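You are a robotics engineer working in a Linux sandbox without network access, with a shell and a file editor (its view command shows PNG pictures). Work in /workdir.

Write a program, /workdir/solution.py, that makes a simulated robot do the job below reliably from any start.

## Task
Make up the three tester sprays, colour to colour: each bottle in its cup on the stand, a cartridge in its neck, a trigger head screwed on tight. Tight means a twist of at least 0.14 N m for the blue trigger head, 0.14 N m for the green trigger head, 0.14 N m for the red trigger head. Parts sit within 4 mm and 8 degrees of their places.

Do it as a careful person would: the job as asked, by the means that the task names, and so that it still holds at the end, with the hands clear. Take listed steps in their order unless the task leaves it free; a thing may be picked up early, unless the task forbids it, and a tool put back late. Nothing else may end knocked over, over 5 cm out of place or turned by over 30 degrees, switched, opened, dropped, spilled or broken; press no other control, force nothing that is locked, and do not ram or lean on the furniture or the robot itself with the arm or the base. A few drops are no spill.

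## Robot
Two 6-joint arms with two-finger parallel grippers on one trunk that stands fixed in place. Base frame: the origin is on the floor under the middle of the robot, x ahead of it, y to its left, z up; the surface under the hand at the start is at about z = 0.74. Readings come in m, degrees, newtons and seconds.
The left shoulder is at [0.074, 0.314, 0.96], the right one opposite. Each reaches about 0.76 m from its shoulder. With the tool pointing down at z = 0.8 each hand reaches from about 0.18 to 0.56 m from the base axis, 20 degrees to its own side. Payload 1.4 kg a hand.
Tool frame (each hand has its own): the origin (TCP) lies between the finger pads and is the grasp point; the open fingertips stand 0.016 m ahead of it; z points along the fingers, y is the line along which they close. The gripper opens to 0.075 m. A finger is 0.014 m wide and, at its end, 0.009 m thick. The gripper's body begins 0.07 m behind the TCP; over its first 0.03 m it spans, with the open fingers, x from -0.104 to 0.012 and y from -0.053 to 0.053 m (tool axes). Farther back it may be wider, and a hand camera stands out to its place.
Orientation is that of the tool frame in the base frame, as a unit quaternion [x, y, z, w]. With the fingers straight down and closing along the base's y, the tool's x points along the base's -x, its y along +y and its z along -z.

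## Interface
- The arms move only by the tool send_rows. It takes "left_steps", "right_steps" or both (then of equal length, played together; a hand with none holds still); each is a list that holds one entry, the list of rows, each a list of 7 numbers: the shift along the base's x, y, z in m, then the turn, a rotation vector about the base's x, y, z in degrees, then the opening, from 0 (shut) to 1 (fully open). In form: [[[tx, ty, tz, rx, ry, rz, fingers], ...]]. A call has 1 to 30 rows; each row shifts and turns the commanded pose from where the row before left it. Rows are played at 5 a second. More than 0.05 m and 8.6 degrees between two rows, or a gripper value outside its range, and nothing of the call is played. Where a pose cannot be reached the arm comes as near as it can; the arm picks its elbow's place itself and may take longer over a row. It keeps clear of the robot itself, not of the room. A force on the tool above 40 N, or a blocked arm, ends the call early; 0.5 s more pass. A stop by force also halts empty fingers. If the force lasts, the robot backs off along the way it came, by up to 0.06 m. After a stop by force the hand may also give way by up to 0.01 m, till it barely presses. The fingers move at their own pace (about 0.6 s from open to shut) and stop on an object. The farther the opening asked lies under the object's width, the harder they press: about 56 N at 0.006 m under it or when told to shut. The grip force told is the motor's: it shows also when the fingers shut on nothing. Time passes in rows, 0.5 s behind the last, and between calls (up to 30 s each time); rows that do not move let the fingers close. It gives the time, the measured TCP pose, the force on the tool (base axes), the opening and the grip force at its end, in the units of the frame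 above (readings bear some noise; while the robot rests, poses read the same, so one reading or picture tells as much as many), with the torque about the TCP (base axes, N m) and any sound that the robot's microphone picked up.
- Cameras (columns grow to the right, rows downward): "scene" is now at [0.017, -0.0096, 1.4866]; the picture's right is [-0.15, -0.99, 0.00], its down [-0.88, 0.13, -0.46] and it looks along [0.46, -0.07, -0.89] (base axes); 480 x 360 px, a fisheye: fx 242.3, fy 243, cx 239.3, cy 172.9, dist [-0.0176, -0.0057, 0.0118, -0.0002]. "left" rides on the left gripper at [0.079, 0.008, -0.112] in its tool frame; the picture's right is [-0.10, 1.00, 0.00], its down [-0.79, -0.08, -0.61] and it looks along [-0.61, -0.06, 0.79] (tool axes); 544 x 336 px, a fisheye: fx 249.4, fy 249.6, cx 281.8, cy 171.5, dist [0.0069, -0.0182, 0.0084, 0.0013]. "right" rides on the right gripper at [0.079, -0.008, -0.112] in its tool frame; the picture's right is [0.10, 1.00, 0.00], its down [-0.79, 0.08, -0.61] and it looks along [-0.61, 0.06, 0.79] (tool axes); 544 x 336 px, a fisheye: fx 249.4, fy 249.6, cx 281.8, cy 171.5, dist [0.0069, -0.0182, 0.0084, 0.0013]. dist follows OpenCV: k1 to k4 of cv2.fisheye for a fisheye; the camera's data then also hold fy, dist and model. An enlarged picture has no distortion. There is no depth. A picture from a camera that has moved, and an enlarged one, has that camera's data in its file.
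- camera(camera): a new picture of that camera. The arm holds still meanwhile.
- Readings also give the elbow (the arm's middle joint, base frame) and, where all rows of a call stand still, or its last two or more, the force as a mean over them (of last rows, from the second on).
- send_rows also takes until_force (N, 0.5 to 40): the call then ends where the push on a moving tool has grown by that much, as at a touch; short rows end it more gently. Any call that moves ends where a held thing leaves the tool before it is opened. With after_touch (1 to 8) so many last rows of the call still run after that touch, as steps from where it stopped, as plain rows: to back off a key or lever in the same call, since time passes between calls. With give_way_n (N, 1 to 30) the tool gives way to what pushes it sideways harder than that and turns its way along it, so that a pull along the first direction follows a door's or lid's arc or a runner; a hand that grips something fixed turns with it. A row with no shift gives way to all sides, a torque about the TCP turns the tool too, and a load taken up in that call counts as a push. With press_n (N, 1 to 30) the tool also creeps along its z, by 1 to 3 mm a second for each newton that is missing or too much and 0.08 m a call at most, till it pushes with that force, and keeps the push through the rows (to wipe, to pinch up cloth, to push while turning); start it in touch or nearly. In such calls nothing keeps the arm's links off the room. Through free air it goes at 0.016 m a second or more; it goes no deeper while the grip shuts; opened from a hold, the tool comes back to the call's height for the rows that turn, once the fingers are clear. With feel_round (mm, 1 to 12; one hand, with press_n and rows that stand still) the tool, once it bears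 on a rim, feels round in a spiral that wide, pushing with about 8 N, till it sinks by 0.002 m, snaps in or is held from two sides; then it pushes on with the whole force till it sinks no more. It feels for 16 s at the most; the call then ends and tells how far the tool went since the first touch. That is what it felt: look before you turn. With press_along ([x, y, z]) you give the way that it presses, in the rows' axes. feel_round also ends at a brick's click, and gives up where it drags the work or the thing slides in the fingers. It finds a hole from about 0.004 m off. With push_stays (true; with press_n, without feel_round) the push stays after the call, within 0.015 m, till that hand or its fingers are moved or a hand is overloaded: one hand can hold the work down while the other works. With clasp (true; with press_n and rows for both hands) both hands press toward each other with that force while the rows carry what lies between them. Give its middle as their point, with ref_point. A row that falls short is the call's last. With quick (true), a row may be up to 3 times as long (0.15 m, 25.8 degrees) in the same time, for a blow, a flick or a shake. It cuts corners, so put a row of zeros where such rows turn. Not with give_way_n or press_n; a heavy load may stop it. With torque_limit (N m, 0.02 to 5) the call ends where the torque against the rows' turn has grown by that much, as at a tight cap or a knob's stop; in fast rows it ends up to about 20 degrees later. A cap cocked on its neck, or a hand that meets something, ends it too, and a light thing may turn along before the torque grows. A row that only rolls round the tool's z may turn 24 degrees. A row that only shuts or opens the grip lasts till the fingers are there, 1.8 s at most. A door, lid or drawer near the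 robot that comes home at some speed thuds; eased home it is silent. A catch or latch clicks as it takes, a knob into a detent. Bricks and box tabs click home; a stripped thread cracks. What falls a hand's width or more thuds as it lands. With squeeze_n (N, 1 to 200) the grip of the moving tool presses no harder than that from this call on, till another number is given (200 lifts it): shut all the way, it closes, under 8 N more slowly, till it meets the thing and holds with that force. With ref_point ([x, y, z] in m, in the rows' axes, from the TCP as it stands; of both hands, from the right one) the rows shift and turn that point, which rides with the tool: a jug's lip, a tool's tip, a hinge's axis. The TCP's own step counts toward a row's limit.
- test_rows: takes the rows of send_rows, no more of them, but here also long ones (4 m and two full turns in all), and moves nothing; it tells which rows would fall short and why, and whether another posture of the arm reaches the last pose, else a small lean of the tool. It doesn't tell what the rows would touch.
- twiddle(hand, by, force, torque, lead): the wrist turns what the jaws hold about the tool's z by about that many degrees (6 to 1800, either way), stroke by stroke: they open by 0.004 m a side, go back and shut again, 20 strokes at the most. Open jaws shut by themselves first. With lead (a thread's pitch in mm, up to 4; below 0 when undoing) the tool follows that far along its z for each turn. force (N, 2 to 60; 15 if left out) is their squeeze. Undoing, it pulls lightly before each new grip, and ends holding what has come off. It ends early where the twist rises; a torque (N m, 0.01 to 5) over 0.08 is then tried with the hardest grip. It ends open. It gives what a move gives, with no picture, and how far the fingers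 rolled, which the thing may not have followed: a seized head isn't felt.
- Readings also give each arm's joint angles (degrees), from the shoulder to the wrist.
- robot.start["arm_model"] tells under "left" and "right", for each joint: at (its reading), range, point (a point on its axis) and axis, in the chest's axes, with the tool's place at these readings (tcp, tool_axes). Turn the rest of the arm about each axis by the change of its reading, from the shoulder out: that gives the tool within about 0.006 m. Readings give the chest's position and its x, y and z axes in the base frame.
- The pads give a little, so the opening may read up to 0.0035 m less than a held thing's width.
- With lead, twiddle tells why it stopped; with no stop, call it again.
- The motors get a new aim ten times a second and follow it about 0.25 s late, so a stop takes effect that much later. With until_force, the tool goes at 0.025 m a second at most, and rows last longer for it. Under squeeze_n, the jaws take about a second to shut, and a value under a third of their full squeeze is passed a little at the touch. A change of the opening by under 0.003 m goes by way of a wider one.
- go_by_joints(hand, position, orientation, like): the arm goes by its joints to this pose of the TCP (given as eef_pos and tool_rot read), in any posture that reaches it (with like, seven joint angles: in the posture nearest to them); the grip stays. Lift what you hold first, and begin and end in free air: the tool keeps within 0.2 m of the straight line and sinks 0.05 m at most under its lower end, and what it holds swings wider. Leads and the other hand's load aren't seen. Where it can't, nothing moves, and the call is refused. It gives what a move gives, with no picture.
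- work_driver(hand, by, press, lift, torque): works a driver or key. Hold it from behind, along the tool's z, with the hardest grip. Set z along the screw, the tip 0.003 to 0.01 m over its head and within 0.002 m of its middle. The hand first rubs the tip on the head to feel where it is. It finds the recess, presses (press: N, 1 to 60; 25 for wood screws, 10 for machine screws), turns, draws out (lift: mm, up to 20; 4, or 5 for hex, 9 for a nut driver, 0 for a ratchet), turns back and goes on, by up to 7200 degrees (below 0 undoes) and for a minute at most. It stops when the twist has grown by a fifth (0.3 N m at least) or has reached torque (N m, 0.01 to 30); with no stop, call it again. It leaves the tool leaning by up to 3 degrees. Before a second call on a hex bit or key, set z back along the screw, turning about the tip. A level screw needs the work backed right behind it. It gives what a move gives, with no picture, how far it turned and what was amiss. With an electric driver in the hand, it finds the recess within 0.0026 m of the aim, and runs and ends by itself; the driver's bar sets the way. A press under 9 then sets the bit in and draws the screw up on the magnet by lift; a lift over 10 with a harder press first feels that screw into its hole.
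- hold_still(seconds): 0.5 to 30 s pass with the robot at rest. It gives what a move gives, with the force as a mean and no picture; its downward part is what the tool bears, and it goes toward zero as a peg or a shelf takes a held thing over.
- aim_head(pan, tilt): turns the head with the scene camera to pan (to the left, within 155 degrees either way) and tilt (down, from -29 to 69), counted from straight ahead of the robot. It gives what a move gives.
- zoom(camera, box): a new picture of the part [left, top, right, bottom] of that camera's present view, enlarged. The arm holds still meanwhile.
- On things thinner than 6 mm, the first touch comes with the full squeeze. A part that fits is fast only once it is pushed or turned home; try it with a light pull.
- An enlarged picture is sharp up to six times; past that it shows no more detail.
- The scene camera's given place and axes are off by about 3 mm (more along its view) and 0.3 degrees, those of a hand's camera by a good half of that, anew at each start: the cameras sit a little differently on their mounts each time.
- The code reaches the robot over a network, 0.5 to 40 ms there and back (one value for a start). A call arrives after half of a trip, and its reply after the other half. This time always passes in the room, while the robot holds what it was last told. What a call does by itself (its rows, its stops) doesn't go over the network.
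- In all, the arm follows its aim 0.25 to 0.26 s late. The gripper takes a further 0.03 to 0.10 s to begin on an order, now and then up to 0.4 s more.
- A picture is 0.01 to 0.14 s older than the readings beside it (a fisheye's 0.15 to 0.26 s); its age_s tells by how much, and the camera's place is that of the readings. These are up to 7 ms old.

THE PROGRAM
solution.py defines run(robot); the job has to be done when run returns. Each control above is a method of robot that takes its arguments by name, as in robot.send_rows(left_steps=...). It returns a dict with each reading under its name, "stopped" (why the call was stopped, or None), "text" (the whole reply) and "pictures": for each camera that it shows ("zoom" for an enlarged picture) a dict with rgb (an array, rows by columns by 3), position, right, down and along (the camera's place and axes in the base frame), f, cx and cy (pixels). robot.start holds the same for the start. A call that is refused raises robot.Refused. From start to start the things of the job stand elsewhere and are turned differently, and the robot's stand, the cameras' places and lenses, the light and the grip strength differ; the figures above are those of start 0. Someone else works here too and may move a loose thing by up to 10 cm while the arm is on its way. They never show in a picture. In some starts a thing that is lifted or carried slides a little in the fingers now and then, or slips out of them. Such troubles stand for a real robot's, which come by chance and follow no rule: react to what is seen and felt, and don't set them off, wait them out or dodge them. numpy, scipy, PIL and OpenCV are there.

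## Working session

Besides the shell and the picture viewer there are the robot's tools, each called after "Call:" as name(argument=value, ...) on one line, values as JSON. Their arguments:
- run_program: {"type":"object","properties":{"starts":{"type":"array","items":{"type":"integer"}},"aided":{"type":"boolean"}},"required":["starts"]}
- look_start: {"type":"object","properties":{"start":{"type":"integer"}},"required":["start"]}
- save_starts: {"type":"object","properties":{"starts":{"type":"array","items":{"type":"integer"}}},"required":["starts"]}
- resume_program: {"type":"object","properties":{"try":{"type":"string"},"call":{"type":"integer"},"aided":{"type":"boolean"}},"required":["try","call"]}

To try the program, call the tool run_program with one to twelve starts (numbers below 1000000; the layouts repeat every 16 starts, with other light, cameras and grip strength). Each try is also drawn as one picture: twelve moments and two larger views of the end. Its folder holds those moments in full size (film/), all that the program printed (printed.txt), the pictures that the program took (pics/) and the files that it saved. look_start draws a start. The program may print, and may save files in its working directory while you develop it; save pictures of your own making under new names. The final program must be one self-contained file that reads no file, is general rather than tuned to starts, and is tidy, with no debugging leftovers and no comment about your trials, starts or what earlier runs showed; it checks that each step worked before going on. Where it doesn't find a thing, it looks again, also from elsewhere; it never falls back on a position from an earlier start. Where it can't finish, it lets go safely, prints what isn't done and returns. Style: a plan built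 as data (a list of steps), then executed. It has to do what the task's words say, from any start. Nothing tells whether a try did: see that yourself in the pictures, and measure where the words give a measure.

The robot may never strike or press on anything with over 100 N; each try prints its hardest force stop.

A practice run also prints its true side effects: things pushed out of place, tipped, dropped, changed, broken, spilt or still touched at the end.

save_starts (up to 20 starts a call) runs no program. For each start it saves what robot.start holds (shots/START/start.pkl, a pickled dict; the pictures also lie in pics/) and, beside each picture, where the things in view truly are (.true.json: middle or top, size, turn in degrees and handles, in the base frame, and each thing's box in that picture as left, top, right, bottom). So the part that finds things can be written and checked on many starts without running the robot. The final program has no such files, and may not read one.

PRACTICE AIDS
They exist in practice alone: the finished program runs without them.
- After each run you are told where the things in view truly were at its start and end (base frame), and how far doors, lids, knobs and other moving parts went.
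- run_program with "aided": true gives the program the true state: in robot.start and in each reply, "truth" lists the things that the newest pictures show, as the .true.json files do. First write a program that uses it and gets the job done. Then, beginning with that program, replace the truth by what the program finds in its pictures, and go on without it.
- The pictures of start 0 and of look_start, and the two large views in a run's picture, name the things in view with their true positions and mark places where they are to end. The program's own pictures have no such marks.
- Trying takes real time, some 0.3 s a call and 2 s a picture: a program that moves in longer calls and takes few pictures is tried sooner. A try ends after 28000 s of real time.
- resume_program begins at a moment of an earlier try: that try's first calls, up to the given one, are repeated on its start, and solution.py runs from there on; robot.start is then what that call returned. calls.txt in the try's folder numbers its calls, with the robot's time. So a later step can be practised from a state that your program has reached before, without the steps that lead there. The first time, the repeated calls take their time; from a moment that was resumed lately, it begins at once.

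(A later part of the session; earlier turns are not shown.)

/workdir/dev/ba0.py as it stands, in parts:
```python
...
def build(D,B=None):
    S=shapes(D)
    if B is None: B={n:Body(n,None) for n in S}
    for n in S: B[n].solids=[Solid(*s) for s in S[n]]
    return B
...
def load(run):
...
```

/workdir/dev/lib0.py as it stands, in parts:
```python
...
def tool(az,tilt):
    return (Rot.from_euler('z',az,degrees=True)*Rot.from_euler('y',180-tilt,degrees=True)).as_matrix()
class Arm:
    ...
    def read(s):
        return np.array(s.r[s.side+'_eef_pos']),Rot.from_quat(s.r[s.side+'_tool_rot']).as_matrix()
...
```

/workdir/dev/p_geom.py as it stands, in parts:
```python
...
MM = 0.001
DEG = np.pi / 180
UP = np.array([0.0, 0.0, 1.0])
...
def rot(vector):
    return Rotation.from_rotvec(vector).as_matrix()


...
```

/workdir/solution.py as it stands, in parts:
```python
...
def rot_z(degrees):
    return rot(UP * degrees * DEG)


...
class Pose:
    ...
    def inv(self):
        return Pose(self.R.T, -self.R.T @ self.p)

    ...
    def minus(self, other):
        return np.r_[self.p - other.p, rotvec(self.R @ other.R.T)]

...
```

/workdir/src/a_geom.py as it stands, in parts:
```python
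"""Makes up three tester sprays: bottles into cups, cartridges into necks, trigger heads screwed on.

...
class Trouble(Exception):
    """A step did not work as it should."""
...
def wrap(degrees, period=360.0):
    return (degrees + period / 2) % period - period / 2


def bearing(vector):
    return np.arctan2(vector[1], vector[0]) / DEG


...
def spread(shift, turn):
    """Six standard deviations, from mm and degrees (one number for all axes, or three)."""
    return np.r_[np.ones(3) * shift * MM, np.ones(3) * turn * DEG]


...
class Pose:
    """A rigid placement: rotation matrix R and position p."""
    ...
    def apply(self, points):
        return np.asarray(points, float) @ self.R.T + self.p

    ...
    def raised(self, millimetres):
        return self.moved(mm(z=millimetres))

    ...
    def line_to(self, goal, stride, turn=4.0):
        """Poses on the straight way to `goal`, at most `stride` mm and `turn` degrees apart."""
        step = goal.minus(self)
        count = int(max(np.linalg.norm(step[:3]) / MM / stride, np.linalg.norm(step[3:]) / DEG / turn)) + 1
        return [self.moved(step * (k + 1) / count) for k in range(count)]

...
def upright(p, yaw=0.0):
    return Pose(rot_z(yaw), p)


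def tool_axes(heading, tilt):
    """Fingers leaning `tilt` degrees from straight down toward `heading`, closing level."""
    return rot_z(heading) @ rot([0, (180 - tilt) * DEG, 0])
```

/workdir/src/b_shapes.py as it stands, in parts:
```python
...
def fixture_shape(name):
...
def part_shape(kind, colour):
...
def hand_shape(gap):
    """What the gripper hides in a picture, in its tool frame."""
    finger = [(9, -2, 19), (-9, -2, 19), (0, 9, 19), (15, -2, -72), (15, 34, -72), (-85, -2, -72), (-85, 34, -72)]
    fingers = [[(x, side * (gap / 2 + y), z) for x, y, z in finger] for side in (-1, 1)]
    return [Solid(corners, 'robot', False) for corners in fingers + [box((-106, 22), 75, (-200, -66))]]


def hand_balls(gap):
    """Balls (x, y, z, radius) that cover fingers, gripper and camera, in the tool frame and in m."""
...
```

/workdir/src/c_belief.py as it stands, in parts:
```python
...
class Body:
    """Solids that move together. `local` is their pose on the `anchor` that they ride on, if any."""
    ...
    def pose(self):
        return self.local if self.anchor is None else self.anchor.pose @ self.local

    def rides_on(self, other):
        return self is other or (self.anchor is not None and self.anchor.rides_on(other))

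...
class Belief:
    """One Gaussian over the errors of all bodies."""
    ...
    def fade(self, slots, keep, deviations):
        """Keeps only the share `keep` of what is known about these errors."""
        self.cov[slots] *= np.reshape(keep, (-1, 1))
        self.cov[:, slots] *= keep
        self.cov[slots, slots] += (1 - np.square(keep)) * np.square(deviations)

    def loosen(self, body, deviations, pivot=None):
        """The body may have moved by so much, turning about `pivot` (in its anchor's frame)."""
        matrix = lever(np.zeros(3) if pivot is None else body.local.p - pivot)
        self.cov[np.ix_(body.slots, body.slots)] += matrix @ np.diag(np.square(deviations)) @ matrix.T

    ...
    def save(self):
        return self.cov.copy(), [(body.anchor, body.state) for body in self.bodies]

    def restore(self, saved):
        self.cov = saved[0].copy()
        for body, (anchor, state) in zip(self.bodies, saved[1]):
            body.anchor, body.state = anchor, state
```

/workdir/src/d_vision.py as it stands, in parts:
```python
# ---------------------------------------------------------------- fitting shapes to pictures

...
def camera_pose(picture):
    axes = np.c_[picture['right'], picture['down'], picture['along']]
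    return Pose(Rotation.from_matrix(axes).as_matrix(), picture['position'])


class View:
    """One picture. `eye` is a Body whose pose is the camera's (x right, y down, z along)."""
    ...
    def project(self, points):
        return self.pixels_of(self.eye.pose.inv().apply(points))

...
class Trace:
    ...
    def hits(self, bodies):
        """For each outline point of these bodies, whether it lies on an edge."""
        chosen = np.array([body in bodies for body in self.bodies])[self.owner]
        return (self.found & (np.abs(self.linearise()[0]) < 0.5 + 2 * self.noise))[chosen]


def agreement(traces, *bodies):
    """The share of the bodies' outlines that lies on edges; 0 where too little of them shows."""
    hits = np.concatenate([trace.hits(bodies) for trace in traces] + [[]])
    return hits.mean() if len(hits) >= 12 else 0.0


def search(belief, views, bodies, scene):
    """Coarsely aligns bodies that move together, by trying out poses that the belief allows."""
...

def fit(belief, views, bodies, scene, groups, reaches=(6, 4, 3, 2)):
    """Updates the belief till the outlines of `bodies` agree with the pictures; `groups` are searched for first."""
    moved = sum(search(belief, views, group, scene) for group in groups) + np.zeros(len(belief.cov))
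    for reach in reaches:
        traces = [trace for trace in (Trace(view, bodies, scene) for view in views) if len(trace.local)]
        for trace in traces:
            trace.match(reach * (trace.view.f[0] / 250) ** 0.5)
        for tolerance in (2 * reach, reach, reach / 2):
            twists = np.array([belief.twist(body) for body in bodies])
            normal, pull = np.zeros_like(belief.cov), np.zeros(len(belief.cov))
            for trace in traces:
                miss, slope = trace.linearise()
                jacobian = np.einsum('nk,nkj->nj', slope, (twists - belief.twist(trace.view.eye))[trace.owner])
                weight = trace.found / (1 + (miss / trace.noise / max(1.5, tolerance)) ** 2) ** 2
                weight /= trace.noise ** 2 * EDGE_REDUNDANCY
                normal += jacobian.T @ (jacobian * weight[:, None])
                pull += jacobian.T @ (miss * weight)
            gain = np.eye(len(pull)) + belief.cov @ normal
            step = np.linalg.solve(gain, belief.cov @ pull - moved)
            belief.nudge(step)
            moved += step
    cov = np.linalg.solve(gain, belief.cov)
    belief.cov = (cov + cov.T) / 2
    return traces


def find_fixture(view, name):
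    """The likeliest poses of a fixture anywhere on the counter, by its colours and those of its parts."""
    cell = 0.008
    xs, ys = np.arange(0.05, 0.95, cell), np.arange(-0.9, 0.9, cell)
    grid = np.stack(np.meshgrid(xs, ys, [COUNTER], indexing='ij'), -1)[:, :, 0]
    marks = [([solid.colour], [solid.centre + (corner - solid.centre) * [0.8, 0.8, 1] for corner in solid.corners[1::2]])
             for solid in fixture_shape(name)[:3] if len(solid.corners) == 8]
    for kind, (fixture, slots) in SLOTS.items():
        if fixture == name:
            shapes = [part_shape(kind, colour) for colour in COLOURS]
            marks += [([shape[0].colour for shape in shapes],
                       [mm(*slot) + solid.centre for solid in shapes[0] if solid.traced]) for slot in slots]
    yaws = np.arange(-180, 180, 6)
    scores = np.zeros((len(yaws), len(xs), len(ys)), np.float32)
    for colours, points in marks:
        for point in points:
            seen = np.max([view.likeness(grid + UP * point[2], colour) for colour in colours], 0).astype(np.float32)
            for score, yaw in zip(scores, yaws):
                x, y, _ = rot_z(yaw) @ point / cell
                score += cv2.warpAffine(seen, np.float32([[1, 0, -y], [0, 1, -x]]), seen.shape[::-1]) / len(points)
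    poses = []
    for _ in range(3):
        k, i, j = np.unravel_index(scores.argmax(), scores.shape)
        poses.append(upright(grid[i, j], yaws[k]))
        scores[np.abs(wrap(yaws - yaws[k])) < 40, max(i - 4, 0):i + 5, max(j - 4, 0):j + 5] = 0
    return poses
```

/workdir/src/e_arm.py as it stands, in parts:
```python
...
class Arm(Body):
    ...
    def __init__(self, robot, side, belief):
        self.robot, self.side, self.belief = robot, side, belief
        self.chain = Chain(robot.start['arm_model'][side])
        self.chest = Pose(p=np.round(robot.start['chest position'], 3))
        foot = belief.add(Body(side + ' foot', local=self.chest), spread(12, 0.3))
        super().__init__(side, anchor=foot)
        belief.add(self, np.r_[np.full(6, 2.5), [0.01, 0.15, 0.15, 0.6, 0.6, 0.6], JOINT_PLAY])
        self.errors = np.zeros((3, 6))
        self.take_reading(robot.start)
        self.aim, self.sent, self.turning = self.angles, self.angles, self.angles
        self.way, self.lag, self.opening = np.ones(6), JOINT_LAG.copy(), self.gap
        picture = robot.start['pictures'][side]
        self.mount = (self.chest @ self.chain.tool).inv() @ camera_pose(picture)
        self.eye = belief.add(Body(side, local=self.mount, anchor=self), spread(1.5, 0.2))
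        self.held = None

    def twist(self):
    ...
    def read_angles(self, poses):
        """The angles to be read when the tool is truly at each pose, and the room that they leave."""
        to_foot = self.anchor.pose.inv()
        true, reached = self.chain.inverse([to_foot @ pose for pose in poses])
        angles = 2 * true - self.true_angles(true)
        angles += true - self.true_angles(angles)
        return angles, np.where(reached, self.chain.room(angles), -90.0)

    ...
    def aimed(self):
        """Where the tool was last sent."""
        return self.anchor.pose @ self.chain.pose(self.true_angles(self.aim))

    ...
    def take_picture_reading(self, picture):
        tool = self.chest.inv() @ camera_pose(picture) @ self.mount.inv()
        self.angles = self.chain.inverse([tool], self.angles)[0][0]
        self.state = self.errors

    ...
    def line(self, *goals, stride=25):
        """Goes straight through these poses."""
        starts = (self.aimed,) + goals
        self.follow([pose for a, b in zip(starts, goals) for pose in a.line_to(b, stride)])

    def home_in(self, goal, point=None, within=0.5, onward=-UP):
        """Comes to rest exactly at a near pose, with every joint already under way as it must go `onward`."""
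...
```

```bash
cd /workdir/src && python3 - <<'E'
import re
s=open('d_vision.py').read()
s=s.replace('''def fit(belief, views, bodies, scene, groups, reaches=(6, 4, 3, 2)):
    """Updates the belief till the outlines of `bodies` agree with the pictures; `groups` are searched for first."""
    moved = sum(search(belief, views, group, scene) for group in groups) + np.zeros(len(belief.cov))
''','''def fit(belief, views, bodies, scene, searches, reaches=(6, 4, 3, 2)):
    """Updates the belief till the outlines of `bodies` agree with the pictures, after coarse (views, bodies) searches."""
    moved = sum(search(belief, *task, scene) for task in searches) + np.zeros(len(belief.cov))
''')
open('d_vision.py','w').write(s)
E
cat > f_cell.py <<'E'
# ---------------------------------------------------------------- the workplace

FIXTURES = ('stand', 'board', 'rack')
LOOSENESS = {  # how far a part may lie off its place on a fixture
    'cup': spread(0.05, 0.02),
    'bottle': spread((0.7, 0.7, 0.1), (0.3, 0.3, 1.5)),
    'cartridge': spread((0.7, 0.7, 0.1), (1, 1, 0.01)),
    'head': spread((0.7, 0.7, 0.1), (0.7, 0.7, 6)),
}
GOOD_MATCH = 0.55


class Workplace:
    """The arms, the cameras and the things of the job, as far as they are known."""

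    def __init__(self, robot):
        self.robot, self.belief = robot, Belief()
        self.arms = {side: Arm(robot, side, self.belief) for side in ('left', 'right')}
        self.overhead = self.belief.add(Body('scene'), np.zeros(6))
        self.fixtures = {name: self.belief.add(Body(name, fixture_shape(name)), np.zeros(6)) for name in FIXTURES}
        self.parts = {(kind, colour): self.belief.add(Body(f'{colour} {kind}', part_shape(kind, colour)), np.zeros(6))
                      for kind in SLOTS for colour in COLOURS}
        self.found, self.lenses = [], {}

    @property
    def things(self):
        """The things whose place is known."""
        roots = self.found + list(self.arms.values())
        return [body for body in [*self.fixtures.values(), *self.parts.values()] if any(map(body.rides_on, roots))]

    def riders(self, anchor):
        return [body for body in self.things if body.rides_on(anchor)]

    def other(self, arm):
        return self.arms['right' if arm.side == 'left' else 'left']

    def shoot(self, eye, around=None, radius=None):
        """A whole picture from a camera, or an enlarged one of what lies within `radius` mm of a point."""
        if around is None:
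            picture = self.robot.camera(camera=eye.name)['pictures'][eye.name]
            view = self.lenses[eye.name] = View(picture, eye)
        else:
            lens = self.lenses[eye.name]
            half = np.clip(lens.f[0] * radius * MM / np.linalg.norm(around - eye.pose.p), 36, 150)
            centre = np.clip(lens.project(around), half, lens.size - half)
            frame = [int(round(edge)) for edge in (*(centre - half), *(centre + half))]
            picture = self.robot.zoom(camera=eye.name, box=frame)['pictures']['zoom']
            view = View(picture, eye, lens.white)
        if eye is not self.overhead:
            eye.anchor.take_picture_reading(picture)
        return view

    def look(self, views, unsure=(), bodies=None):
        """Fits all things to these views. The `unsure` ones, and what rides on them, are searched for."""
        scene = self.things + list(self.arms.values())
        moving = list(unsure) + list(self.arms.values())
        steady = [body for body in self.things if not any(map(body.rides_on, moving))]
        searches = [([view], steady) for view in views if steady] + [(views, self.riders(body)) for body in unsure]
        for arm in self.arms.values():
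            self.belief.fade(arm.slots[12:], np.full(6, 0.98), JOINT_PLAY)
        traces = fit(self.belief, views, bodies or self.things, scene, searches)
        note_look(self, views, traces)  # DEV
        return traces

    def turn_head(self, pan, tilt):
        self.robot.aim_head(pan=pan, tilt=tilt)
        picture = self.robot.camera(camera='scene')['pictures']['scene']
        self.belief.put(self.overhead, None, camera_pose(picture), spread(3, 0.35))
        self.lenses['scene'] = View(picture, self.overhead)
        return self.lenses['scene']

    def stock(self, fixture, view):
        """Puts parts on a fixture's places, in the order of colours that the picture shows."""
        for kind, (name, slots) in SLOTS.items():
            if name == fixture.name:
                places = [Pose(p=mm(*slot)) for slot in slots]

                def likeness(place, colour):
                    solids = [solid for solid in self.parts[kind, colour].solids if solid.traced]
                    points = np.concatenate([(solid.corners + solid.centre) / 2 for solid in solids])
                    return view.likeness((fixture.pose @ place).apply(points)[None], solids[0].colour).mean()

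                order = max(itertools.permutations(COLOURS), key=lambda order: sum(map(likeness, places, order)))
                for place, colour in zip(places, order):
                    self.belief.put(self.parts[kind, colour], fixture, place, LOOSENESS[kind])

    def locate(self, fixture, view):
        """Looks all over the counter for a fixture, and tells whether it was found."""
        fresh = fixture not in self.found
        before, best, close = self.belief.save(), (0.0, None), None
        self.found += [fixture] * fresh
        for guess in find_fixture(view, fixture.name):
            self.belief.restore(before)
            self.belief.put(fixture, None, guess, spread((8, 8, 0.1), (0.02, 0.02, 3)))
            if fresh:
                self.stock(fixture, view)
            if close is None or np.linalg.norm(guess.p - close[0]) > 40 * MM:
                close = guess.p, self.shoot(self.overhead, guess.p + mm(z=50), 190)
            traces = self.look([close[1], view], [fixture], self.riders(fixture))
            match = min(agreement(traces, fixture), agreement(traces, *self.riders(fixture)[1:] or [fixture]))
            if match > best[0]:
                best = match, self.belief.save()
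            if match > 0.75:
                break
        self.belief.restore(best[1] if best[0] > GOOD_MATCH else before)
        if fresh and best[0] <= GOOD_MATCH:
            self.found.remove(fixture)
        return best[0] > GOOD_MATCH


E
cat > devkit.py <<'E'
import os, pickle, time, sys
np.set_printoptions(precision=2, suppress=True, linewidth=220)
DEV = {'n': 0, 'truth': {}, 'save': True, 'dir': '.', 't0': time.time()}
TRUE_NAMES = {'stand': 'tester stand', 'rack': 'sprayer board'}
MID = {'bottle': 68, 'cartridge': 26.5, 'stand': 20.4, 'rack': 56}
def overlay(view, traces, scale=1):
    im = cv2.resize(np.clip(view.rgb, 0, 255).astype(np.uint8), None, fx=scale, fy=scale, interpolation=cv2.INTER_CUBIC)
    for t in traces:
        if t.view is view:
            for (u, v), o in zip((view.project(t.points()) + .5) * scale - .5, t.hits(t.bodies)):
                cv2.circle(im, (int(u * 8), int(v * 8)), 7, (0, 255, 255) if o else (255, 0, 255), -1, cv2.LINE_AA, 3)
    return np.ascontiguousarray(im if view.eye.name == 'scene' else im[::-1, ::-1])
def true_of(body):
    w = body.name.split()
    name = TRUE_NAMES.get(body.name) or {'bottle': '%s tester bottle', 'cartridge': '%s cartridge', 'head': '%s trigger head'}.get(w[-1], '%s') % w[0]
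    return DEV['truth'].get(name)
def vs_truth(body):
    t = true_of(body); k = body.name.split()[-1]
    if t is None: return ''
    c = body.pose.apply(mm(11.4, 0, -15.5) if k == 'head' else mm(z=MID[k]))
    return '%s dyaw %.0f lean %.1f/%d' % (((c - t['centre']) / MM).round(1), wrap(body.pose.yaw + 90 * (k == 'head') - t['yaw']), body.pose.lean, t['tilt'])
def short(b): return ''.join(w[0] if len(b.name.split()) > 1 and i == 0 else w[:3] for i, w in enumerate(b.name.split()))
def note_look(cell, views, traces):
    DEV['n'] += 1
    ag = ' '.join('%s:%d' % (short(b), 100 * agreement(traces, b)) for b in cell.things if agreement(traces, b) > 0)
    print('  look %d %s [%s] %.0fs' % (DEV['n'], '+'.join(v.eye.name + ('' if v.dist is not None else 'Z') for v in views), ag, time.time() - DEV['t0']))
    if DEV['save']:
        ims = [overlay(v, traces) for v in views]; h = max(i.shape[0] for i in ims)
        cv2.imwrite(DEV['dir'] + '/look%03d.jpg' % DEV['n'], np.hstack([np.pad(i, ((0, h - i.shape[0]), (0, 0), (0, 0))) for i in ims])[..., ::-1], [1, 92])
def note(*a): print('   ', *a)
class Recorder:
    def __init__(self, robot):
        self.robot, self.start, self.Refused, self.log = robot, robot.start, robot.Refused, []
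    def __getattr__(self, name):
        def call(**kw):
            r = getattr(self.robot, name)(**kw)
            self.log.append((name, kw, r))
            digest(r)
            return r
        return call
    def dump(self): pickle.dump((self.start, self.log), open('log.pkl', 'wb'))
def digest(r):
    t = r.get('truth') or []
    for x in (t['things'] if isinstance(t, dict) else t): DEV['truth'][x['name']] = x
    for l in r.get('text', '').split('\n'):
        if l and 'pictures' in r and not r['pictures'] and not l.startswith(('clock', 'left_', 'right_', 'chest', 'head', 'left joints', 'right joints')): print('   !', l[:200])
class Replay:
    class Refused(Exception): pass
    def __init__(self, run):
        self.start, self.log = pickle.load(open('/workdir/runs/%s/log.pkl' % run, 'rb')); self.i = 0
    def __getattr__(self, name):
        def call(**kw):
            j = self.i
            while self.log[j][0] != name: j += 1
            if name == 'send_rows' and j > self.i: return self.last
            self.i = j + 1; r = self.log[j][2]; digest(r)
            if name == 'send_rows': self.last = r
            return r
        return call
def freeze(cell, name):
    robot = cell.robot
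    for o in [cell, *cell.arms.values()]: o.robot = None
    ids = {}
    def enc(o):
        if isinstance(o, (Body, Pose, Belief, View, Chain, Workplace)):
            if id(o) in ids: return ('@ref', ids[id(o)])
            ids[id(o)] = len(ids)
            return ('@obj', ids[id(o)], type(o).__name__, {k: enc(v) for k, v in vars(o).items() if k not in ('solids', 'blurs')})
        if isinstance(o, dict): return {k: enc(v) for k, v in o.items()}
        if isinstance(o, list): return [enc(v) for v in o]
        return o
    pickle.dump(enc(cell), open(name, 'wb'))
    for o in [cell, *cell.arms.values()]: o.robot = robot
    print('frozen', name, 'at call', len(robot.log))
def thaw(robot, name):
    objs = {}
    def dec(o):
        if isinstance(o, tuple) and o and isinstance(o[0], str) and o[0] == '@ref': return objs[o[1]]
        if isinstance(o, tuple) and o and isinstance(o[0], str) and o[0] == '@obj':
            x = objs[o[1]] = object.__new__(globals()[o[2]])
            for k, v in o[3].items(): x.__dict__[k] = dec(v)
            if o[2] == 'View': x.blurs = {}
            if o[2] == 'Body': x.solids = ()
            return x
        if isinstance(o, dict): return {k: dec(v) for k, v in o.items()}
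        if isinstance(o, list): return [dec(v) for v in o]
        return o
    cell = dec(pickle.load(open(name, 'rb')))
    for o in [cell, *cell.arms.values()]: o.robot = robot
    for n, b in cell.fixtures.items(): b.solids = fixture_shape(n)
    for k, b in cell.parts.items(): b.solids = part_shape(*k)
    for a in cell.arms.values(): a.solids = hand_shape(a.gap)
    return cell
E
cat > lib.py <<'E'
import glob
for _f in sorted(glob.glob('/workdir/src/[a-z]_*.py')):
    if not _f.split('/')[-1].startswith(('x_','t_')): exec(compile(open(_f).read(), _f, 'exec'))
exec(compile(open('/workdir/src/devkit.py').read(), 'devkit', 'exec'))
E
cat > t_find.py <<'E'
exec(open('/workdir/src/lib.py').read())
import json
DEV['save']=False
for s in range(16):
    st=pickle.load(open(f'../shots/{s}/start.pkl','rb'))
    T={t['name']:t for t in json.load(open(f'../shots/{s}/pics/000_scene.true.json'))['things']}
    p=st['pictures']['scene'];v=View(p,Body('scene',local=camera_pose(p)))
    t0=time.time();out=[]
    for n in FIXTURES:
        P=find_fixture(v,n)
        t=T.get(TRUE_NAMES.get(n,'red cartridge'))
        out.append(n+' '+' '.join('(%d %d %d)'%(*((q.apply(mm(50*(n=='board')))-t['centre'])[:2]/MM),wrap(q.yaw-t['yaw'])) for q in P) if t else '-')
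    print(s,*out,'%.1fs'%(time.time()-t0))
E
python3 t_find.py
```

```text
0 stand (-3 -6 -1) (13 -6 179) (61 217 -7) board (-2 -6 0) (-2 85 -180) (0 -7 96) rack (-35 606 -179) (-115 -481 -71) (-35 606 -5) 2.8s
1 stand (-1 6 3) (15 6 177) (-1 -649 -147) board (3 8 0) (-90 -846 -54) (-37 -827 90) rack (6 11 -2) (-10 11 -176) (-18 595 178) 2.5s
2 stand (-2 -1 -3) (14 -1 177) (78 -321 -99) board (-5 -6 1) (3 85 -179) (4 0 97) rack (-8 8 4) (-8 8 -176) (-55 384 88) 2.0s
3 stand (-1 1 0) (-41 -702 -96) (46 -726 -84) board (29 -1116 18) (57 -1061 60) (105 -1061 60) rack (-21 -437 43) (-21 -437 -137) (-5 -477 49) 2.0s
4 stand (8 7 0) (24 7 -180) (120 -320 -114) board (-3 0 0) (12 -246 108) (-26 -793 30) rack (1 13 -1) (1 5 -175) (-31 589 11) 2.1s
5 stand (3 -3 2) (-5 -699 -136) (11 -3 -178) board (-2 1 0) (47 -570 42) (-45 -810 24) rack (-5 3 2) (-13 3 -178) (-61 379 80) 2.5s
6 stand (5 0 2) (-43 -680 -124) (5 -704 -112) board (0 1 4) (-74 -850 -44) (-24 -834 94) rack (-4 10 2) (-4 10 -178) (-44 394 86) 2.6s
7 stand (10 -3 -2) (17 -3 178) (10 -651 -128) board (-33 -808 30) (-2 -6 0) (-100 -853 36) rack (5 7 0) (-3 7 -180) (-75 159 96) 2.8s
8 stand (9 6 0) (17 6 -180) (56 -665 -150) board (14 9 2) (-25 -800 32) (-117 -834 26) rack (4 12 2) (4 12 -178) (-51 404 -94) 2.1s
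9 stand (10 2 2) (18 2 -178) (130 -325 -82) board (6 1 0) (-16 -226 84) (96 -573 12) rack (4 12 -180) (4 12 0) (-76 388 72) 1.9s
10 stand (-5 9 2) (-53 -638 -136) (-61 -534 -172) board (-49 -743 78) (-20 -670 48) (63 -626 42) rack (-11 17 -178) (-11 17 2) (-91 -118 -118) 1.7s
11 stand (-3 3 -1) (5 3 179) (101 -324 -103) board (-2 1 0) (-2 85 -180) (-16 -236 90) rack (-16 7 3) (-16 7 -177) (-88 391 93) 1.9s
12 stand (2 2 -3) (74 -341 -117) (74 -357 63) board (-2 1 0) (6 93 -180) (-26 -668 72) rack (1 13 -2) (-7 5 -176) (-23 605 16) 1.9s
13 stand (3 3 2) (11 3 -178) (58 -676 -142) board (6 9 0) (6 93 -180) (-36 -789 36) rack (-3 13 3) (-3 13 -177) (-58 85 -105) 1.8s
14 stand (1 1 0) (-31 -670 -126) (65 -782 -72) board (37 -1108 18) (126 -1074 54) (73 -1069 60) rack (-18 -415 75) (-18 -415 -105) (-26 -415 33) 1.9s
15 stand (16 -3 -2) (24 -3 178) (72 -659 -152) board (12 -7 2) (36 -259 104) (-3 -801 32) rack (13 5 -1) (13 5 179) (-27 565 -163) 1.7s
```

```bash
cd /workdir/src && python3 - <<'E'
s=open('d_vision.py').read()
i=s.index('def find_fixture')
s=s[:i]+'''def find_fixture(view, name):
    """The likeliest poses of a fixture anywhere on the counter, by its colours and those of its parts."""
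    cell, yaws = 0.008, np.arange(-180, 180, 6)
    grid = np.stack(np.meshgrid(np.arange(0.1, 0.9, cell), np.arange(-0.8, 0.8, cell), COUNTER, indexing='ij'), -1)[:, :, 0]

    def support(points, colour):
        total = np.zeros((len(yaws), *grid.shape[:2]), np.float32)
        for point in points:
            seen = view.likeness(grid + UP * point[2], colour).astype(np.float32)
            for layer, (x, y, _) in zip(total, rot(np.outer(yaws * DEG, UP)) @ point / cell):
                layer += cv2.warpAffine(seen, np.float32([[1, 0, -y], [0, 1, -x]]), seen.shape[::-1])
        return np.log(total / len(points) + 0.25)

    scores = sum(support(solid.centre + (solid.corners[1::2] - solid.centre) * [0.8, 0.8, 1], solid.colour)
                 for solid in fixture_shape(name)[:2] if len(solid.corners) == 8)
    for kind, (fixture, slots) in SLOTS.items():
        if fixture == name:
            shapes = [[solid for solid in part_shape(kind, colour) if solid.traced] for colour in COLOURS]
            table = [[support([mm(*slot) + solid.centre for solid in shape], shape[0].colour) for shape in shapes]
                     for slot in slots]
            scores += np.max([sum(row[k] for row, k in zip(table, order)) for order in itertools.permutations(range(3))], 0)
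    poses = []
    for _ in range(3):
        k, i, j = np.unravel_index(scores.argmax(), scores.shape)
        poses.append(upright(grid[i, j], yaws[k]))
        scores[np.abs(wrap(yaws - yaws[k])) < 40, max(i - 4, 0):i + 5, max(j - 4, 0):j + 5] = -np.inf
    return poses


'''
open('d_vision.py','w').write(s)
E
python3 t_find.py
cat > t_park.py <<'E'
exec(open('/workdir/src/lib.py').read())
class R: start=pickle.load(open('../shots/4/start.pkl','rb'))
c=Workplace(R);a=c.arms['left']
for p in ([0.27,0.33,1.03],[0.29,0.30,1.03],[0.25,0.42,1.03],[0.30,0.36,1.05]):
  for h in(-40,-55,-65):
    q,r=a.read_angles([Pose(tool_axes(h,t),p) for t in(20,30,40)]);print(p,h,r,q[1])
E
python3 t_park.py
```

```text
0 stand (0 -2 -1) (31 109 -7) (7 -2 179) board (0 -2 0) (0 81 -180) (-23 -235 78) rack (-24 610 175) (-24 610 -5) (-88 434 -113) 3.0s
1 stand (1 2 3) (17 2 177) (-6 -645 -147) board (5 4 0) (8 95 -180) (35 -695 60) rack (-7 7 -176) (-7 7 4) (-15 599 178) 2.4s
2 stand (0 2 -3) (48 -693 -135) (80 -325 -99) board (-2 -2 1) (-2 89 -179) (7 -224 91) rack (-5 4 -176) (-5 4 4) (-13 548 -170) 2.5s
3 stand (-6 -2 0) (25 -707 -96) (9 -2 -180) board (0 -2 0) (0 89 -180) (5 -253 66) rack (-10 -1 -5) (-10 -1 175) (-26 598 -179) 3.6s
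4 stand (10 3 0) (122 -316 -114) (34 11 -180) board (7 4 0) (14 -250 108) (23 -619 0) rack (3 9 5) (-4 9 -175) (-20 585 -169) 3.5s
5 stand (-2 0 2) (21 0 176) (53 -695 -142) board (-7 -2 0) (49 -574 42) (66 -569 12) rack (-2 -8 2) (-2 -8 -178) (-58 383 80) 3.1s
6 stand (0 3 2) (7 -692 -112) (15 3 -178) board (5 6 -2) (49 -246 94) (10 -602 4) rack (6 6 2) (6 6 -178) (14 -33 -172) 2.4s
7 stand (4 0 -2) (20 -655 -128) (28 0 178) board (8 -2 0) (17 -270 84) (-7 -610 0) rack (7 3 0) (0 3 -174) (-64 275 96) 3.3s
8 stand (11 10 0) (19 10 -180) (59 -669 -150) board (8 5 2) (16 97 -178) (16 -222 104) rack (-1 16 2) (-1 16 -178) (-17 576 -172) 3.9s
9 stand (4 -1 2) (20 -1 176) (132 -329 -82) board (0 -2 0) (8 89 -180) (-14 -230 84) rack (-1 8 0) (-1 8 -180) (-73 384 72) 3.9s
10 stand (-2 5 2) (13 5 176) (-26 -458 146) board (65 -630 42) (-18 -674 48) (21 -706 48) rack (0 13 2) (-8 13 -178) (-64 -58 -154) 4.1s
11 stand (-8 0 -1) (0 0 179) (-8 119 -1) board (0 -2 0) (0 81 -180) (-14 -243 96) rack (-13 11 3) (-13 11 177) (-85 387 93) 4.0s
12 stand (4 6 3) (76 -337 -117) (76 -353 63) board (8 5 0) (8 89 -180) (17 -259 96) rack (-12 9 -2) (-12 9 -176) (-12 609 -164) 3.9s
13 stand (-2 7 2) (21 7 176) (61 -680 -142) board (0 5 0) (0 97 -180) (48 129 -180) rack (7 9 3) (0 9 -177) (-48 401 -105) 2.9s
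14 stand (3 -2 0) (35 -674 -126) (91 -338 -114) board (8 5 0) (8 89 -180) (1 -267 96) rack (-7 4 177) (-7 4 -3) (-15 612 -159) 3.6s
15 stand (18 0 -2) (74 -655 -152) (26 0 -176) board (14 -3 2) (30 -255 104) (14 88 -178) rack (15 1 -1) (15 1 179) (-16 577 -169) 3.5s
[0.27, 0.33, 1.03] -40 [10.43 14.11 16.68] [-18.55 -22.39 111.73  73.89  64.75 -54.77]
[0.27, 0.33, 1.03] -55 [6.1  7.04 6.25] [-19.95 -17.78 108.29  80.96  61.12 -72.75]
[0.27, 0.33, 1.03] -65 [ 2.9   2.   -0.78] [-20.34 -14.52 105.83  86.    60.1  -84.62]
[0.29, 0.3, 1.03] -40 [13.62 19.31 17.6 ] [ -8.41 -20.91 111.26  68.69  68.04 -44.3 ]
[0.29, 0.3, 1.03] -55 [ 9.64 12.73 14.68] [-10.23 -16.75 107.88  75.27  62.99 -61.95]
[0.29, 0.3, 1.03] -65 [6.54 7.68 7.29] [-10.94 -13.61 105.31  80.32  60.98 -73.87]
[0.25, 0.42, 1.03] -40 [3.88 3.47 1.31] [-43.76 -12.29 104.17  84.53  60.19 -82.8 ]
[0.25, 0.42, 1.03] -55 [-1.18 -4.19 -8.83] [ -43.69   -7.44  100.24   92.19   60.37 -100.01]
[0.25, 0.42, 1.03] -65 [ -4.48  -8.91 -14.63] [ -43.24   -4.41   97.74   96.91   61.64 -110.84]
[0.3, 0.36, 1.05] -40 [ 6.24 10.17 13.22] [-23.39 -12.47 100.14  77.83  63.44 -59.96]
[0.3, 0.36, 1.05] -55 [1.36 2.21 1.58] [-24.33  -7.78  95.89  85.79  60.56 -77.73]
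[0.3, 0.36, 1.05] -65 [-2.15 -3.33 -6.15] [-24.52  -4.51  92.9   91.33  60.   -89.44]
```

```bash
cd /workdir/src && cat > g_job.py <<'E'
# ---------------------------------------------------------------- carrying parts

GRIPS = {  # lowest point of the fingertips on the part, width there, opening to take it, lift out of its holder
    'bottle': dict(low=118.5, width=26.4, opening=52, lift=72),
    'cartridge': dict(low=43.0, width=24.6, opening=50, lift=60),
    'head': dict(low=5.0, width=36.0, opening=62, lift=112),
}
HOVER = 7.0


def station(arm, x, y, heading, tilt):
    """A pose in free air, given for the left arm and mirrored for the right."""
    side = 1 if arm.side == 'left' else -1
    return Pose(tool_axes(side * heading, tilt), [x, side * y, COUNTER + 0.29])


def aside(arm):
    return station(arm, 0.25, 0.46, 15, 25)


def watch_post(arm):
    return station(arm, 0.29, 0.30, -50, 30)


def grasp(part_pose, low, heading, tilt):
    """The tool pose whose fingertips' lowest corner lies on a part's axis, `low` mm up."""
    axes = tool_axes(heading, tilt)
    return Pose(axes, part_pose.apply(mm(z=low)) - axes @ mm(7, 0, 16))


def heading_of(tool):
    return bearing(np.cross(tool.R[:, 1], UP))


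def ease(arm, options, obstacles, opening):
    """For each list of poses, how freely the arm takes them: its least room in degrees or clearance in mm."""
    poses = [pose for option in options for pose in option]
    room = np.minimum(arm.read_angles(poses)[1], arm.clearance(poses, obstacles, opening))
    return room.reshape(len(options), -1).min(1)


def travel(cell, arm, goal, exempt=()):
    """Goes to `goal` by the shortest way that keeps the hand, and what it holds, clear of other things."""
    obstacles = [body for body in cell.things if not body.rides_on(arm) and body not in exempt] + [cell.other(arm)]
    start, balls = arm.aimed, hand_balls(arm.opening)
    if arm.held:
        corners = np.concatenate([solid.corners[::5] for solid in arm.held.solids])
        balls = np.r_[balls, np.c_[arm.held.local.apply(corners), np.zeros(len(corners))]]
    top = max(start.p[2], goal.p[2])
    routes = [[]]
    for height in (top, top + 0.03, top + 0.06, top + 0.1):
        ends = [Pose(pose.R, [*pose.p[:2], height]) for pose in (start, goal)]
        middle = ends[0].moved(ends[1].minus(ends[0]) / 2)
        routes += [ends, [ends[0], middle.moved(mm(x=-80)), ends[1]]]
    best = None
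    for route in routes:
        poses = [start] + [pose for a, b in zip([start] + route, route + [goal]) for pose in a.line_to(b, 12)]
        clearance, room = arm.clearance(poses, obstacles, balls=balls), arm.read_angles(poses)[1]
        from_ends = [np.linalg.norm([pose.p - end.p for pose in poses], axis=1) / MM for end in (start, goal)]
        wanted = np.minimum(np.minimum(clearance[0] + from_ends[0] / 4, clearance[-1] + from_ends[1] / 4), 18)
        margin = min((clearance - wanted).min(), 5 * (room.min() - min(3, room[0], room[-1])))
        if best is None or margin > best[0] + 1:
            best = margin, route
        if margin > -1:
            break
    if best[0] < -12:
        raise Trouble(f'the {arm.side} arm finds no free way to {goal.p.round(3)}')
    arm.line(*best[1], goal)


def survey(cell):
    for arm in cell.arms.values():
        start = arm.pose
        up = Pose(start.R, [*start.p[:2], max(start.p[2], min(start.p[2] + 0.04, aside(arm).p[2]))])
        arm.line(up, Pose(aside(arm).R, [min(start.p[0], 0.45), start.p[1], aside(arm).p[2]]), aside(arm))
    view = cell.turn_head(0, 56)
    for fixture in cell.fixtures.values():
        if not cell.locate(fixture, view):
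            raise Trouble(f'the {fixture.name} is not to be seen')
        note(fixture.name, fixture.pose.p / MM, fixture.pose.yaw, vs_truth(fixture))  # DEV
    for arm in cell.arms.values():
        for pose in (station(arm, 0.30, 0.33, 0, 15), watch_post(arm)):
            arm.line(pose)
            predicted = arm.pose  # DEV
            cell.look([cell.shoot(arm.eye)])
            note('moved by', arm.pose.minus(predicted) / spread(1, 1))  # DEV


def seat_of(cell, kind, colour):
    """What a part goes into, its pose there, and how far (mm) it sinks from its first touch."""
    if kind == 'bottle':
        return cell.parts['cup', colour], Pose(), CUP_RIM
    if kind == 'cartridge':
        return cell.parts['bottle', colour], Pose(p=mm(z=BOTTLE_TOP - FLANGE)), FLANGE
    return cell.parts['bottle', colour], Pose(p=mm(z=BOTTLE_TOP - 5)), TUBE + CARTRIDGE_TOP - FLANGE + 5


def choose_grip(cell, arm, kind, colour):
    """The tilt, and the headings for taking and for placing, that leave the arm the most room."""
    part, grip = cell.parts[kind, colour], GRIPS[kind]
    holder, local, depth = seat_of(cell, kind, colour)
    seat = holder.pose @ local
    others = [body for body in cell.things if body not in (part, part.anchor)]
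    turn = wrap(seat.yaw - part.pose.yaw, 180) if kind == 'bottle' else 0
    headings, best = np.arange(-70, 71, 10), None
    for tilt in (25, 32, 39, 46, 53, 60):
        takes = [[grasp(part.pose.raised(z), grip['low'], heading, tilt) for z in (0, grip['lift'])]
                 for heading in headings]
        places = [[grasp(seat.raised(z), grip['low'], heading + turn, tilt) for z in (0, depth + HOVER + 12)]
                  for heading in headings]
        take, place = (np.minimum(ease(arm, options, bodies, grip['opening']), 18) - 0.03 * np.abs(headings - straight)
                       for options, bodies, straight in (
                           (takes, others, bearing(part.pose.p - arm.shoulder)),
                           (places, [body for body in others if body is not holder], bearing(seat.p - arm.shoulder))))
        pairs = np.minimum.outer(take, place) + 0.1 * np.add.outer(take, place) - 0.08 * tilt
        if kind == 'bottle':
            pairs[~np.eye(len(headings), dtype=bool)] = -np.inf
        i, j = np.unravel_index(pairs.argmax(), pairs.shape)
        if best is None or pairs[i, j] > best[0]:
            best = pairs[i, j], tilt, headings[i], headings[j] + turn
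    note('grip', kind, colour, best)  # DEV
    return best[1:]


def take(cell, arm, kind, colour, heading, tilt):
    part, grip = cell.parts[kind, colour], GRIPS[kind]
    above = max(solid.corners[:, 2].max() for solid in part.solids) / MM + 15 - grip['low']
    arm.opening = grip['opening']
    travel(cell, arm, grasp(part.pose, grip['low'], heading, tilt).raised(above + 12))
    for _ in range(2):
        arm.home_in(grasp(part.pose, grip['low'], heading, tilt).raised(above), within=1.0)
        predicted = arm.pose.inv() @ part.pose  # DEV
        traces = cell.look([cell.shoot(arm.eye)])
        note('part moved by', (arm.pose.inv() @ part.pose).minus(predicted) / spread(1, 1), vs_truth(part))  # DEV
        if agreement(traces, part) < GOOD_MATCH - 0.15:
            raise Trouble(f'the {part.name} is not where it was')
        if np.linalg.norm(grasp(part.pose, grip['low'], heading, tilt).raised(above).p - arm.pose.p) < 2 * MM:
            break
    arm.line(grasp(part.pose, grip['low'], heading, tilt), stride=10)
    note('at grip', arm.pose.minus(arm.aimed) / spread(1, 1))  # DEV
    gap = arm.grip(0)
    note('gap', gap, arm.pose.minus(arm.aimed) / spread(1, 1), arm.reply[arm.side + '_grasp_force'])  # DEV
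    if abs(gap - grip['width'] + 1.5) > 4:
        raise Trouble(f'the {part.name} is not in the fingers')
    local = arm.pose.inv() @ part.pose
    local = Pose(rot([np.arcsin(local.R[1, 2]) * np.sign(local.R[2, 2]), 0, 0]) @ local.R, local.p * [1, 0, 1])
    cell.belief.put(part, arm, local, spread((1.5, 0.4, 1.5), (1, 2, 1)), np.zeros(3))
    arm.held = part
    arm.line(arm.aimed.raised(grip['lift']), stride=12)
    note('gap', arm.gap)  # DEV


def line_up(cell, arm, kind, colour, heading):
    """Brings the held part exactly over its seat, watched by both hands' cameras; tells how to get its seated pose."""
    part, watcher = arm.held, cell.other(arm)
    holder, local, depth = seat_of(cell, kind, colour)
    tip = mm(z=-TUBE * (kind == 'head'))
    yaw = part.pose.yaw + heading - heading_of(arm.pose)

    def seated():
        seat = holder.pose @ local
        return upright(seat.p, yaw + wrap(seat.yaw - yaw, 180) * (kind == 'bottle'))

    travel(cell, arm, seated().raised(depth + HOVER + 12) @ part.local.inv())
    for _ in range(5):
        goal = seated().raised(depth + HOVER)
        arm.home_in(goal @ part.local.inv(), goal.apply(tip))
        predicted = part.local  # DEV
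        views = [cell.shoot(arm.eye), cell.shoot(watcher.eye, (part.pose.apply(tip) + arm.pose.p) / 2 - mm(z=15), 115)]
        traces = cell.look(views, [part])
        miss = part.pose.apply(tip) - seated().raised(depth + HOVER).apply(tip)
        doubt = cell.belief.doubt(part, holder, part.pose.apply(tip))[1]  # DEV
        note('miss', miss / MM, 'sd', np.sqrt(np.diag(doubt)) / spread(1, 1), 'slid', part.local.minus(predicted) / spread(1, 1), vs_truth(part))  # DEV
        if agreement(traces, part) < GOOD_MATCH - 0.15:
            raise Trouble(f'the {part.name} is not in the fingers as it was taken')
        if np.linalg.norm(miss[:2]) < 0.9 * MM and part.pose.lean < 1.5:
            break
    return seated()


def sink(arm, seated, height):
    """Lowers the held part to `height` mm over its seated pose and tells how far short (mm) it stays."""
    goal = seated.raised(height) @ arm.held.local.inv()
    arm.line(arm.aimed.raised((goal.p - arm.aimed.p)[2] / MM), stride=6)
    note('sink', height, arm.pose.minus(goal) / spread(1, 1), arm.reply[arm.side + '_force'])  # DEV
    return (arm.pose.p - goal.p)[2] / MM


def place(cell, arm, kind, colour, heading):
    part = arm.held
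    holder, local, depth = seat_of(cell, kind, colour)
    seated = line_up(cell, arm, kind, colour, heading)
    if sink(arm, seated, depth - 10) > 5:
        raise Trouble(f'the {part.name} does not go into the {holder.name}')
    sink(arm, seated, -1)
    arm.grip(GRIPS[kind]['opening'])
    arm.held = None
    cell.belief.put(part, holder, Pose(rot_z(seated.yaw - holder.pose.yaw), local.p),
                    spread((0.7, 0.7, 3), (1, 1, 2)))
    arm.line(arm.aimed.raised(45), stride=12)
    watcher = cell.other(arm)
    cell.look([cell.shoot(arm.eye), cell.shoot(watcher.eye, holder.pose.apply(mm(z=80)), 115)], [part])
    note('placed', part.local.minus(local) / spread(1, 1), vs_truth(part))  # DEV


def transfer(cell, side, kind, colour):
    arm = cell.arms[side]
    tilt, taking, placing = choose_grip(cell, arm, kind, colour)
    take(cell, arm, kind, colour, taking, tilt)
    place(cell, arm, kind, colour, placing)


E
python3 - <<'E'
s=open('/workdir/src/e_arm.py').read()
s=s.replace("        self.held = None\n","        self.shoulder, self.held = self.chest.apply(self.chain.points[0]), None\n")
open('/workdir/src/e_arm.py','w').write(s)
E
cat > x_1.py <<'E'
def run(robot):
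    robot = Recorder(robot)
    try:
        cell = Workplace(robot)
        survey(cell)
        for kind in ('bottle', 'cartridge'):
            for colour in ('red', 'green', 'blue'):
                print(kind, colour)
                transfer(cell, 'left', kind, colour)
        travel(cell, cell.arms['left'], watch_post(cell.arms['left']))
        cell.look([cell.shoot(cell.arms['left'].eye)])
        freeze(cell, 'cell.pkl')
    except Trouble as t:
        print('TROUBLE', t)
    finally:
        robot.dump()
E
cat > build.sh <<'E'
#!/bin/bash
# build.sh x_file : development build with an experiment as run()
cd /workdir/src; cat $(ls [a-w]_*.py | grep -v '^t_') devkit.py $1 > ../solution.py; python3 -m py_compile ../solution.py && wc -l ../solution.py
E
chmod +x build.sh; ./build.sh x_1.py
```

```text
1268 ../solution.py
```

Call:
run_program(starts=[4], aided=true)

```text
start 4: the program ran to its end; ended at 492 s after 261 calls; force stops 0; side effects: none; picture: runs/007_start4/film.png
truly, at the start (base frame, m): tester stand middle [0.442, 0.005, 0.76], turned -72.0 degrees; blue tester bottle middle [0.453, 0.354, 0.816], turned -90.0 degrees; blue cartridge middle [0.543, 0.266, 0.774], turned -90.0 degrees; green tester bottle middle [0.543, 0.354, 0.816], turned -90.0 degrees; green cartridge middle [0.363, 0.266, 0.774], turned -90.0 degrees; red tester bottle middle [0.363, 0.354, 0.816], turned -90.0 degrees; red cartridge middle [0.453, 0.266, 0.774], turned -90.0 degrees; blue trigger head middle [0.546, -0.284, 0.836], turned -5.0 degrees; green trigger head middle [0.456, -0.276, 0.836], turned -5.0 degrees; red trigger head middle [0.366, -0.269, 0.836], turned -5.0 degrees; sprayer board middle [0.457, -0.265, 0.796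], turned -95.0 degrees; blue dishcloth middle [0.381, -0.602, 0.753]; shelf divider middle [0.36, 0.547, 0.775], turned 0.0 degrees; yellow tray middle [0.58, -0.602, 0.752], turned -90.0 degrees; shelf divider middle [0.41, 0.547, 0.775], turned 0.0 degrees; shelf divider middle [0.46, 0.547, 0.775], turned 0.0 degrees
truly, at the end (base frame, m): tester stand middle [0.442, 0.005, 0.76], turned -72.0 degrees; blue tester bottle middle [0.41, 0.119, 0.817], turned -71.0 degrees; blue cartridge middle [0.41, 0.118, 0.869], turned -120.0 degrees; green tester bottle middle [0.447, 0.006, 0.817], turned -74.0 degrees; green cartridge middle [0.447, 0.007, 0.869], turned -170.0 degrees; red tester bottle middle [0.485, -0.106, 0.817], turned -70.0 degrees; red cartridge middle [0.485, -0.106, 0.869], turned -60.0 degrees; blue trigger head middle [0.546, -0.284, 0.836], turned -5.0 degrees; green trigger head middle [0.456, -0.276, 0.836], turned -5.0 degrees; red trigger head middle [0.366, -0.269, 0.836], turned -5.0 degrees; sprayer board middle [0.457, -0.265, 0.796], turned -95.0 degrees; bottle board middle [0.451, 0.316, 0.756], turned -90.0 degrees; shelf divider middle [0.36, 0.547, 0.775], turned 0.0 degrees; shelf divider middle [0.41, 0.547, 0.775], turned 0.0 degrees; shelf divider middle [0.46, 0.547, 0.775], turned 0.0 degrees; divider holder middle [0.46, 0.547, 0.75], turned -90.0 degrees
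bot:69 bcar:79 gcar:50 rcar:100 bhea:92 ghea:74] 683s
    placed [ -0.06   0.06  -1.51  -0.01  -0.19 -98.18] [ 0.4  2.3 -0.7] dyaw 1 lean 0.1/0
cartridge blue
    grip cartridge blue (np.float64(19.47137275164232), 25, np.int64(0), np.int64(-30))
  look 40 left [boa:100 bcar:100] 694s
    part moved by [ 1.01  0.74  1.14 -0.09  0.13  0.1 ] [1.2 3.3 0.5] dyaw 0 lean 0.4/0
  look 41 left [boa:100 bcar:100] 705s
    part moved by [ 0.11 -0.12  0.23  0.01  0.04  0.09] [1.2 3.3 0.5] dyaw 0 lean 0.4/0
    at grip [-0.16 -0.06 -0.86  0.02 -0.15 -0.  ]
    gap 23.599999999999998 [-0.16  0.45 -0.96  0.2  -0.18  0.07] 52.9
    gap 23.599999999999998
  look 42 left+rightZ [sta:100 boa:89 rac:85 bcup:87 gcup:97 rcup:95 bbot:94 gbot:88 rbot:78 bcar:64 gcar:76 bhea:86 ghea:81 rhea:95] 732s
    miss [1.86 0.57 0.7 ] sd [1.49 1.13 0.96 0.99 1.31 1.46] slid [-1.36  0.62  0.97 -0.5  -1.11  0.25] [1.4 3.2 0.4] dyaw 0 lean 1.3/1
  look 43 left+rightZ [sta:100 boa:87 rac:85 bcup:88 gcup:97 rcup:95 bbot:95 gbot:89 rbot:75 bcar:67 gcar:78 bhea:80 ghea:72 rhea:95] 750s
    miss [ 0.94 -0.48 -1.03] sd [1.18 0.96 0.85 0.86 1.06 1.41] slid [-1.   -0.04  0.82  0.   -0.95 -0.01] [ 1.7  2.3 -0.3] dyaw 0 lean 1.0/1
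  look 44 left+rightZ [sta:100 boa:90 rac:83 bcup:90 gcup:92 rcup:100 bbot:91 gbot:85 rbot:70 bcar:76 gcar:76 bhea:78 ghea:78 rhea:95] 766s
    miss [ 1.03 -1.38 -3.79] sd [0.95 0.79 0.78 0.74 0.88 1.37] slid [-0.5  -0.06  0.45  0.03 -0.45 -0.03] [ 2.   2.4 -0. ] dyaw 0 lean 0.6/2
  look 45 left+rightZ [sta:100 boa:90 rac:86 bcup:89 gcup:100 rcup:94 bbot:90 gbot:84 rbot:77 bcar:68 gcar:76 bhea:85 ghea:69 rhea:86] 787s
    miss [ 1.02 -0.8   0.07] sd [0.83 0.72 0.74 0.67 0.77 1.34] slid [-0.33 -0.05  0.3   0.03 -0.29 -0.03] [ 2.1  1.9 -1.1] dyaw 1 lean 0.3/2
  look 46 left+rightZ [sta:100 boa:95 rac:85 bcup:91 gcup:100 rcup:100 bbot:95 gbot:88 rbot:68 bcar:71 gcar:78 bhea:84 ghea:72 rhea:90] 809s
    miss [-1.11  0.69 -1.9 ] sd [0.72 0.62 0.69 0.6  0.68 1.32] slid [-0.25 -0.04  0.21  0.02 -0.22 -0.03] [ 1.9  2.2 -1.1] dyaw 0 lean 0.1/3
    sink 31.5 [ 0.24 -0.81  1.73  0.04 -0.41 -0.06] [0.5, 1.5, 2.3]
    sink -1 [ 1.27 -1.23  1.42  0.1  -0.42 -0.  ] [0.8, 0.1, 3.0]
  look 47 left+rightZ [sta:87 boa:82 rac:84 bcup:65 gcup:87 rcup:95 bbot:86 gbot:80 rbot:69 bcar:85 gcar:70 ghea:85 rhea:90] 827s
    placed [  0.02  -0.03   0.02   0.03   0.05 -48.63] [-0.2  3.4  1.3] dyaw 0 lean 0.5/0
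  look 48 left [sta:94 boa:86 rac:90 bcup:78 gcup:93 bbot:94] 834s
frozen cell.pkl at call 261
```

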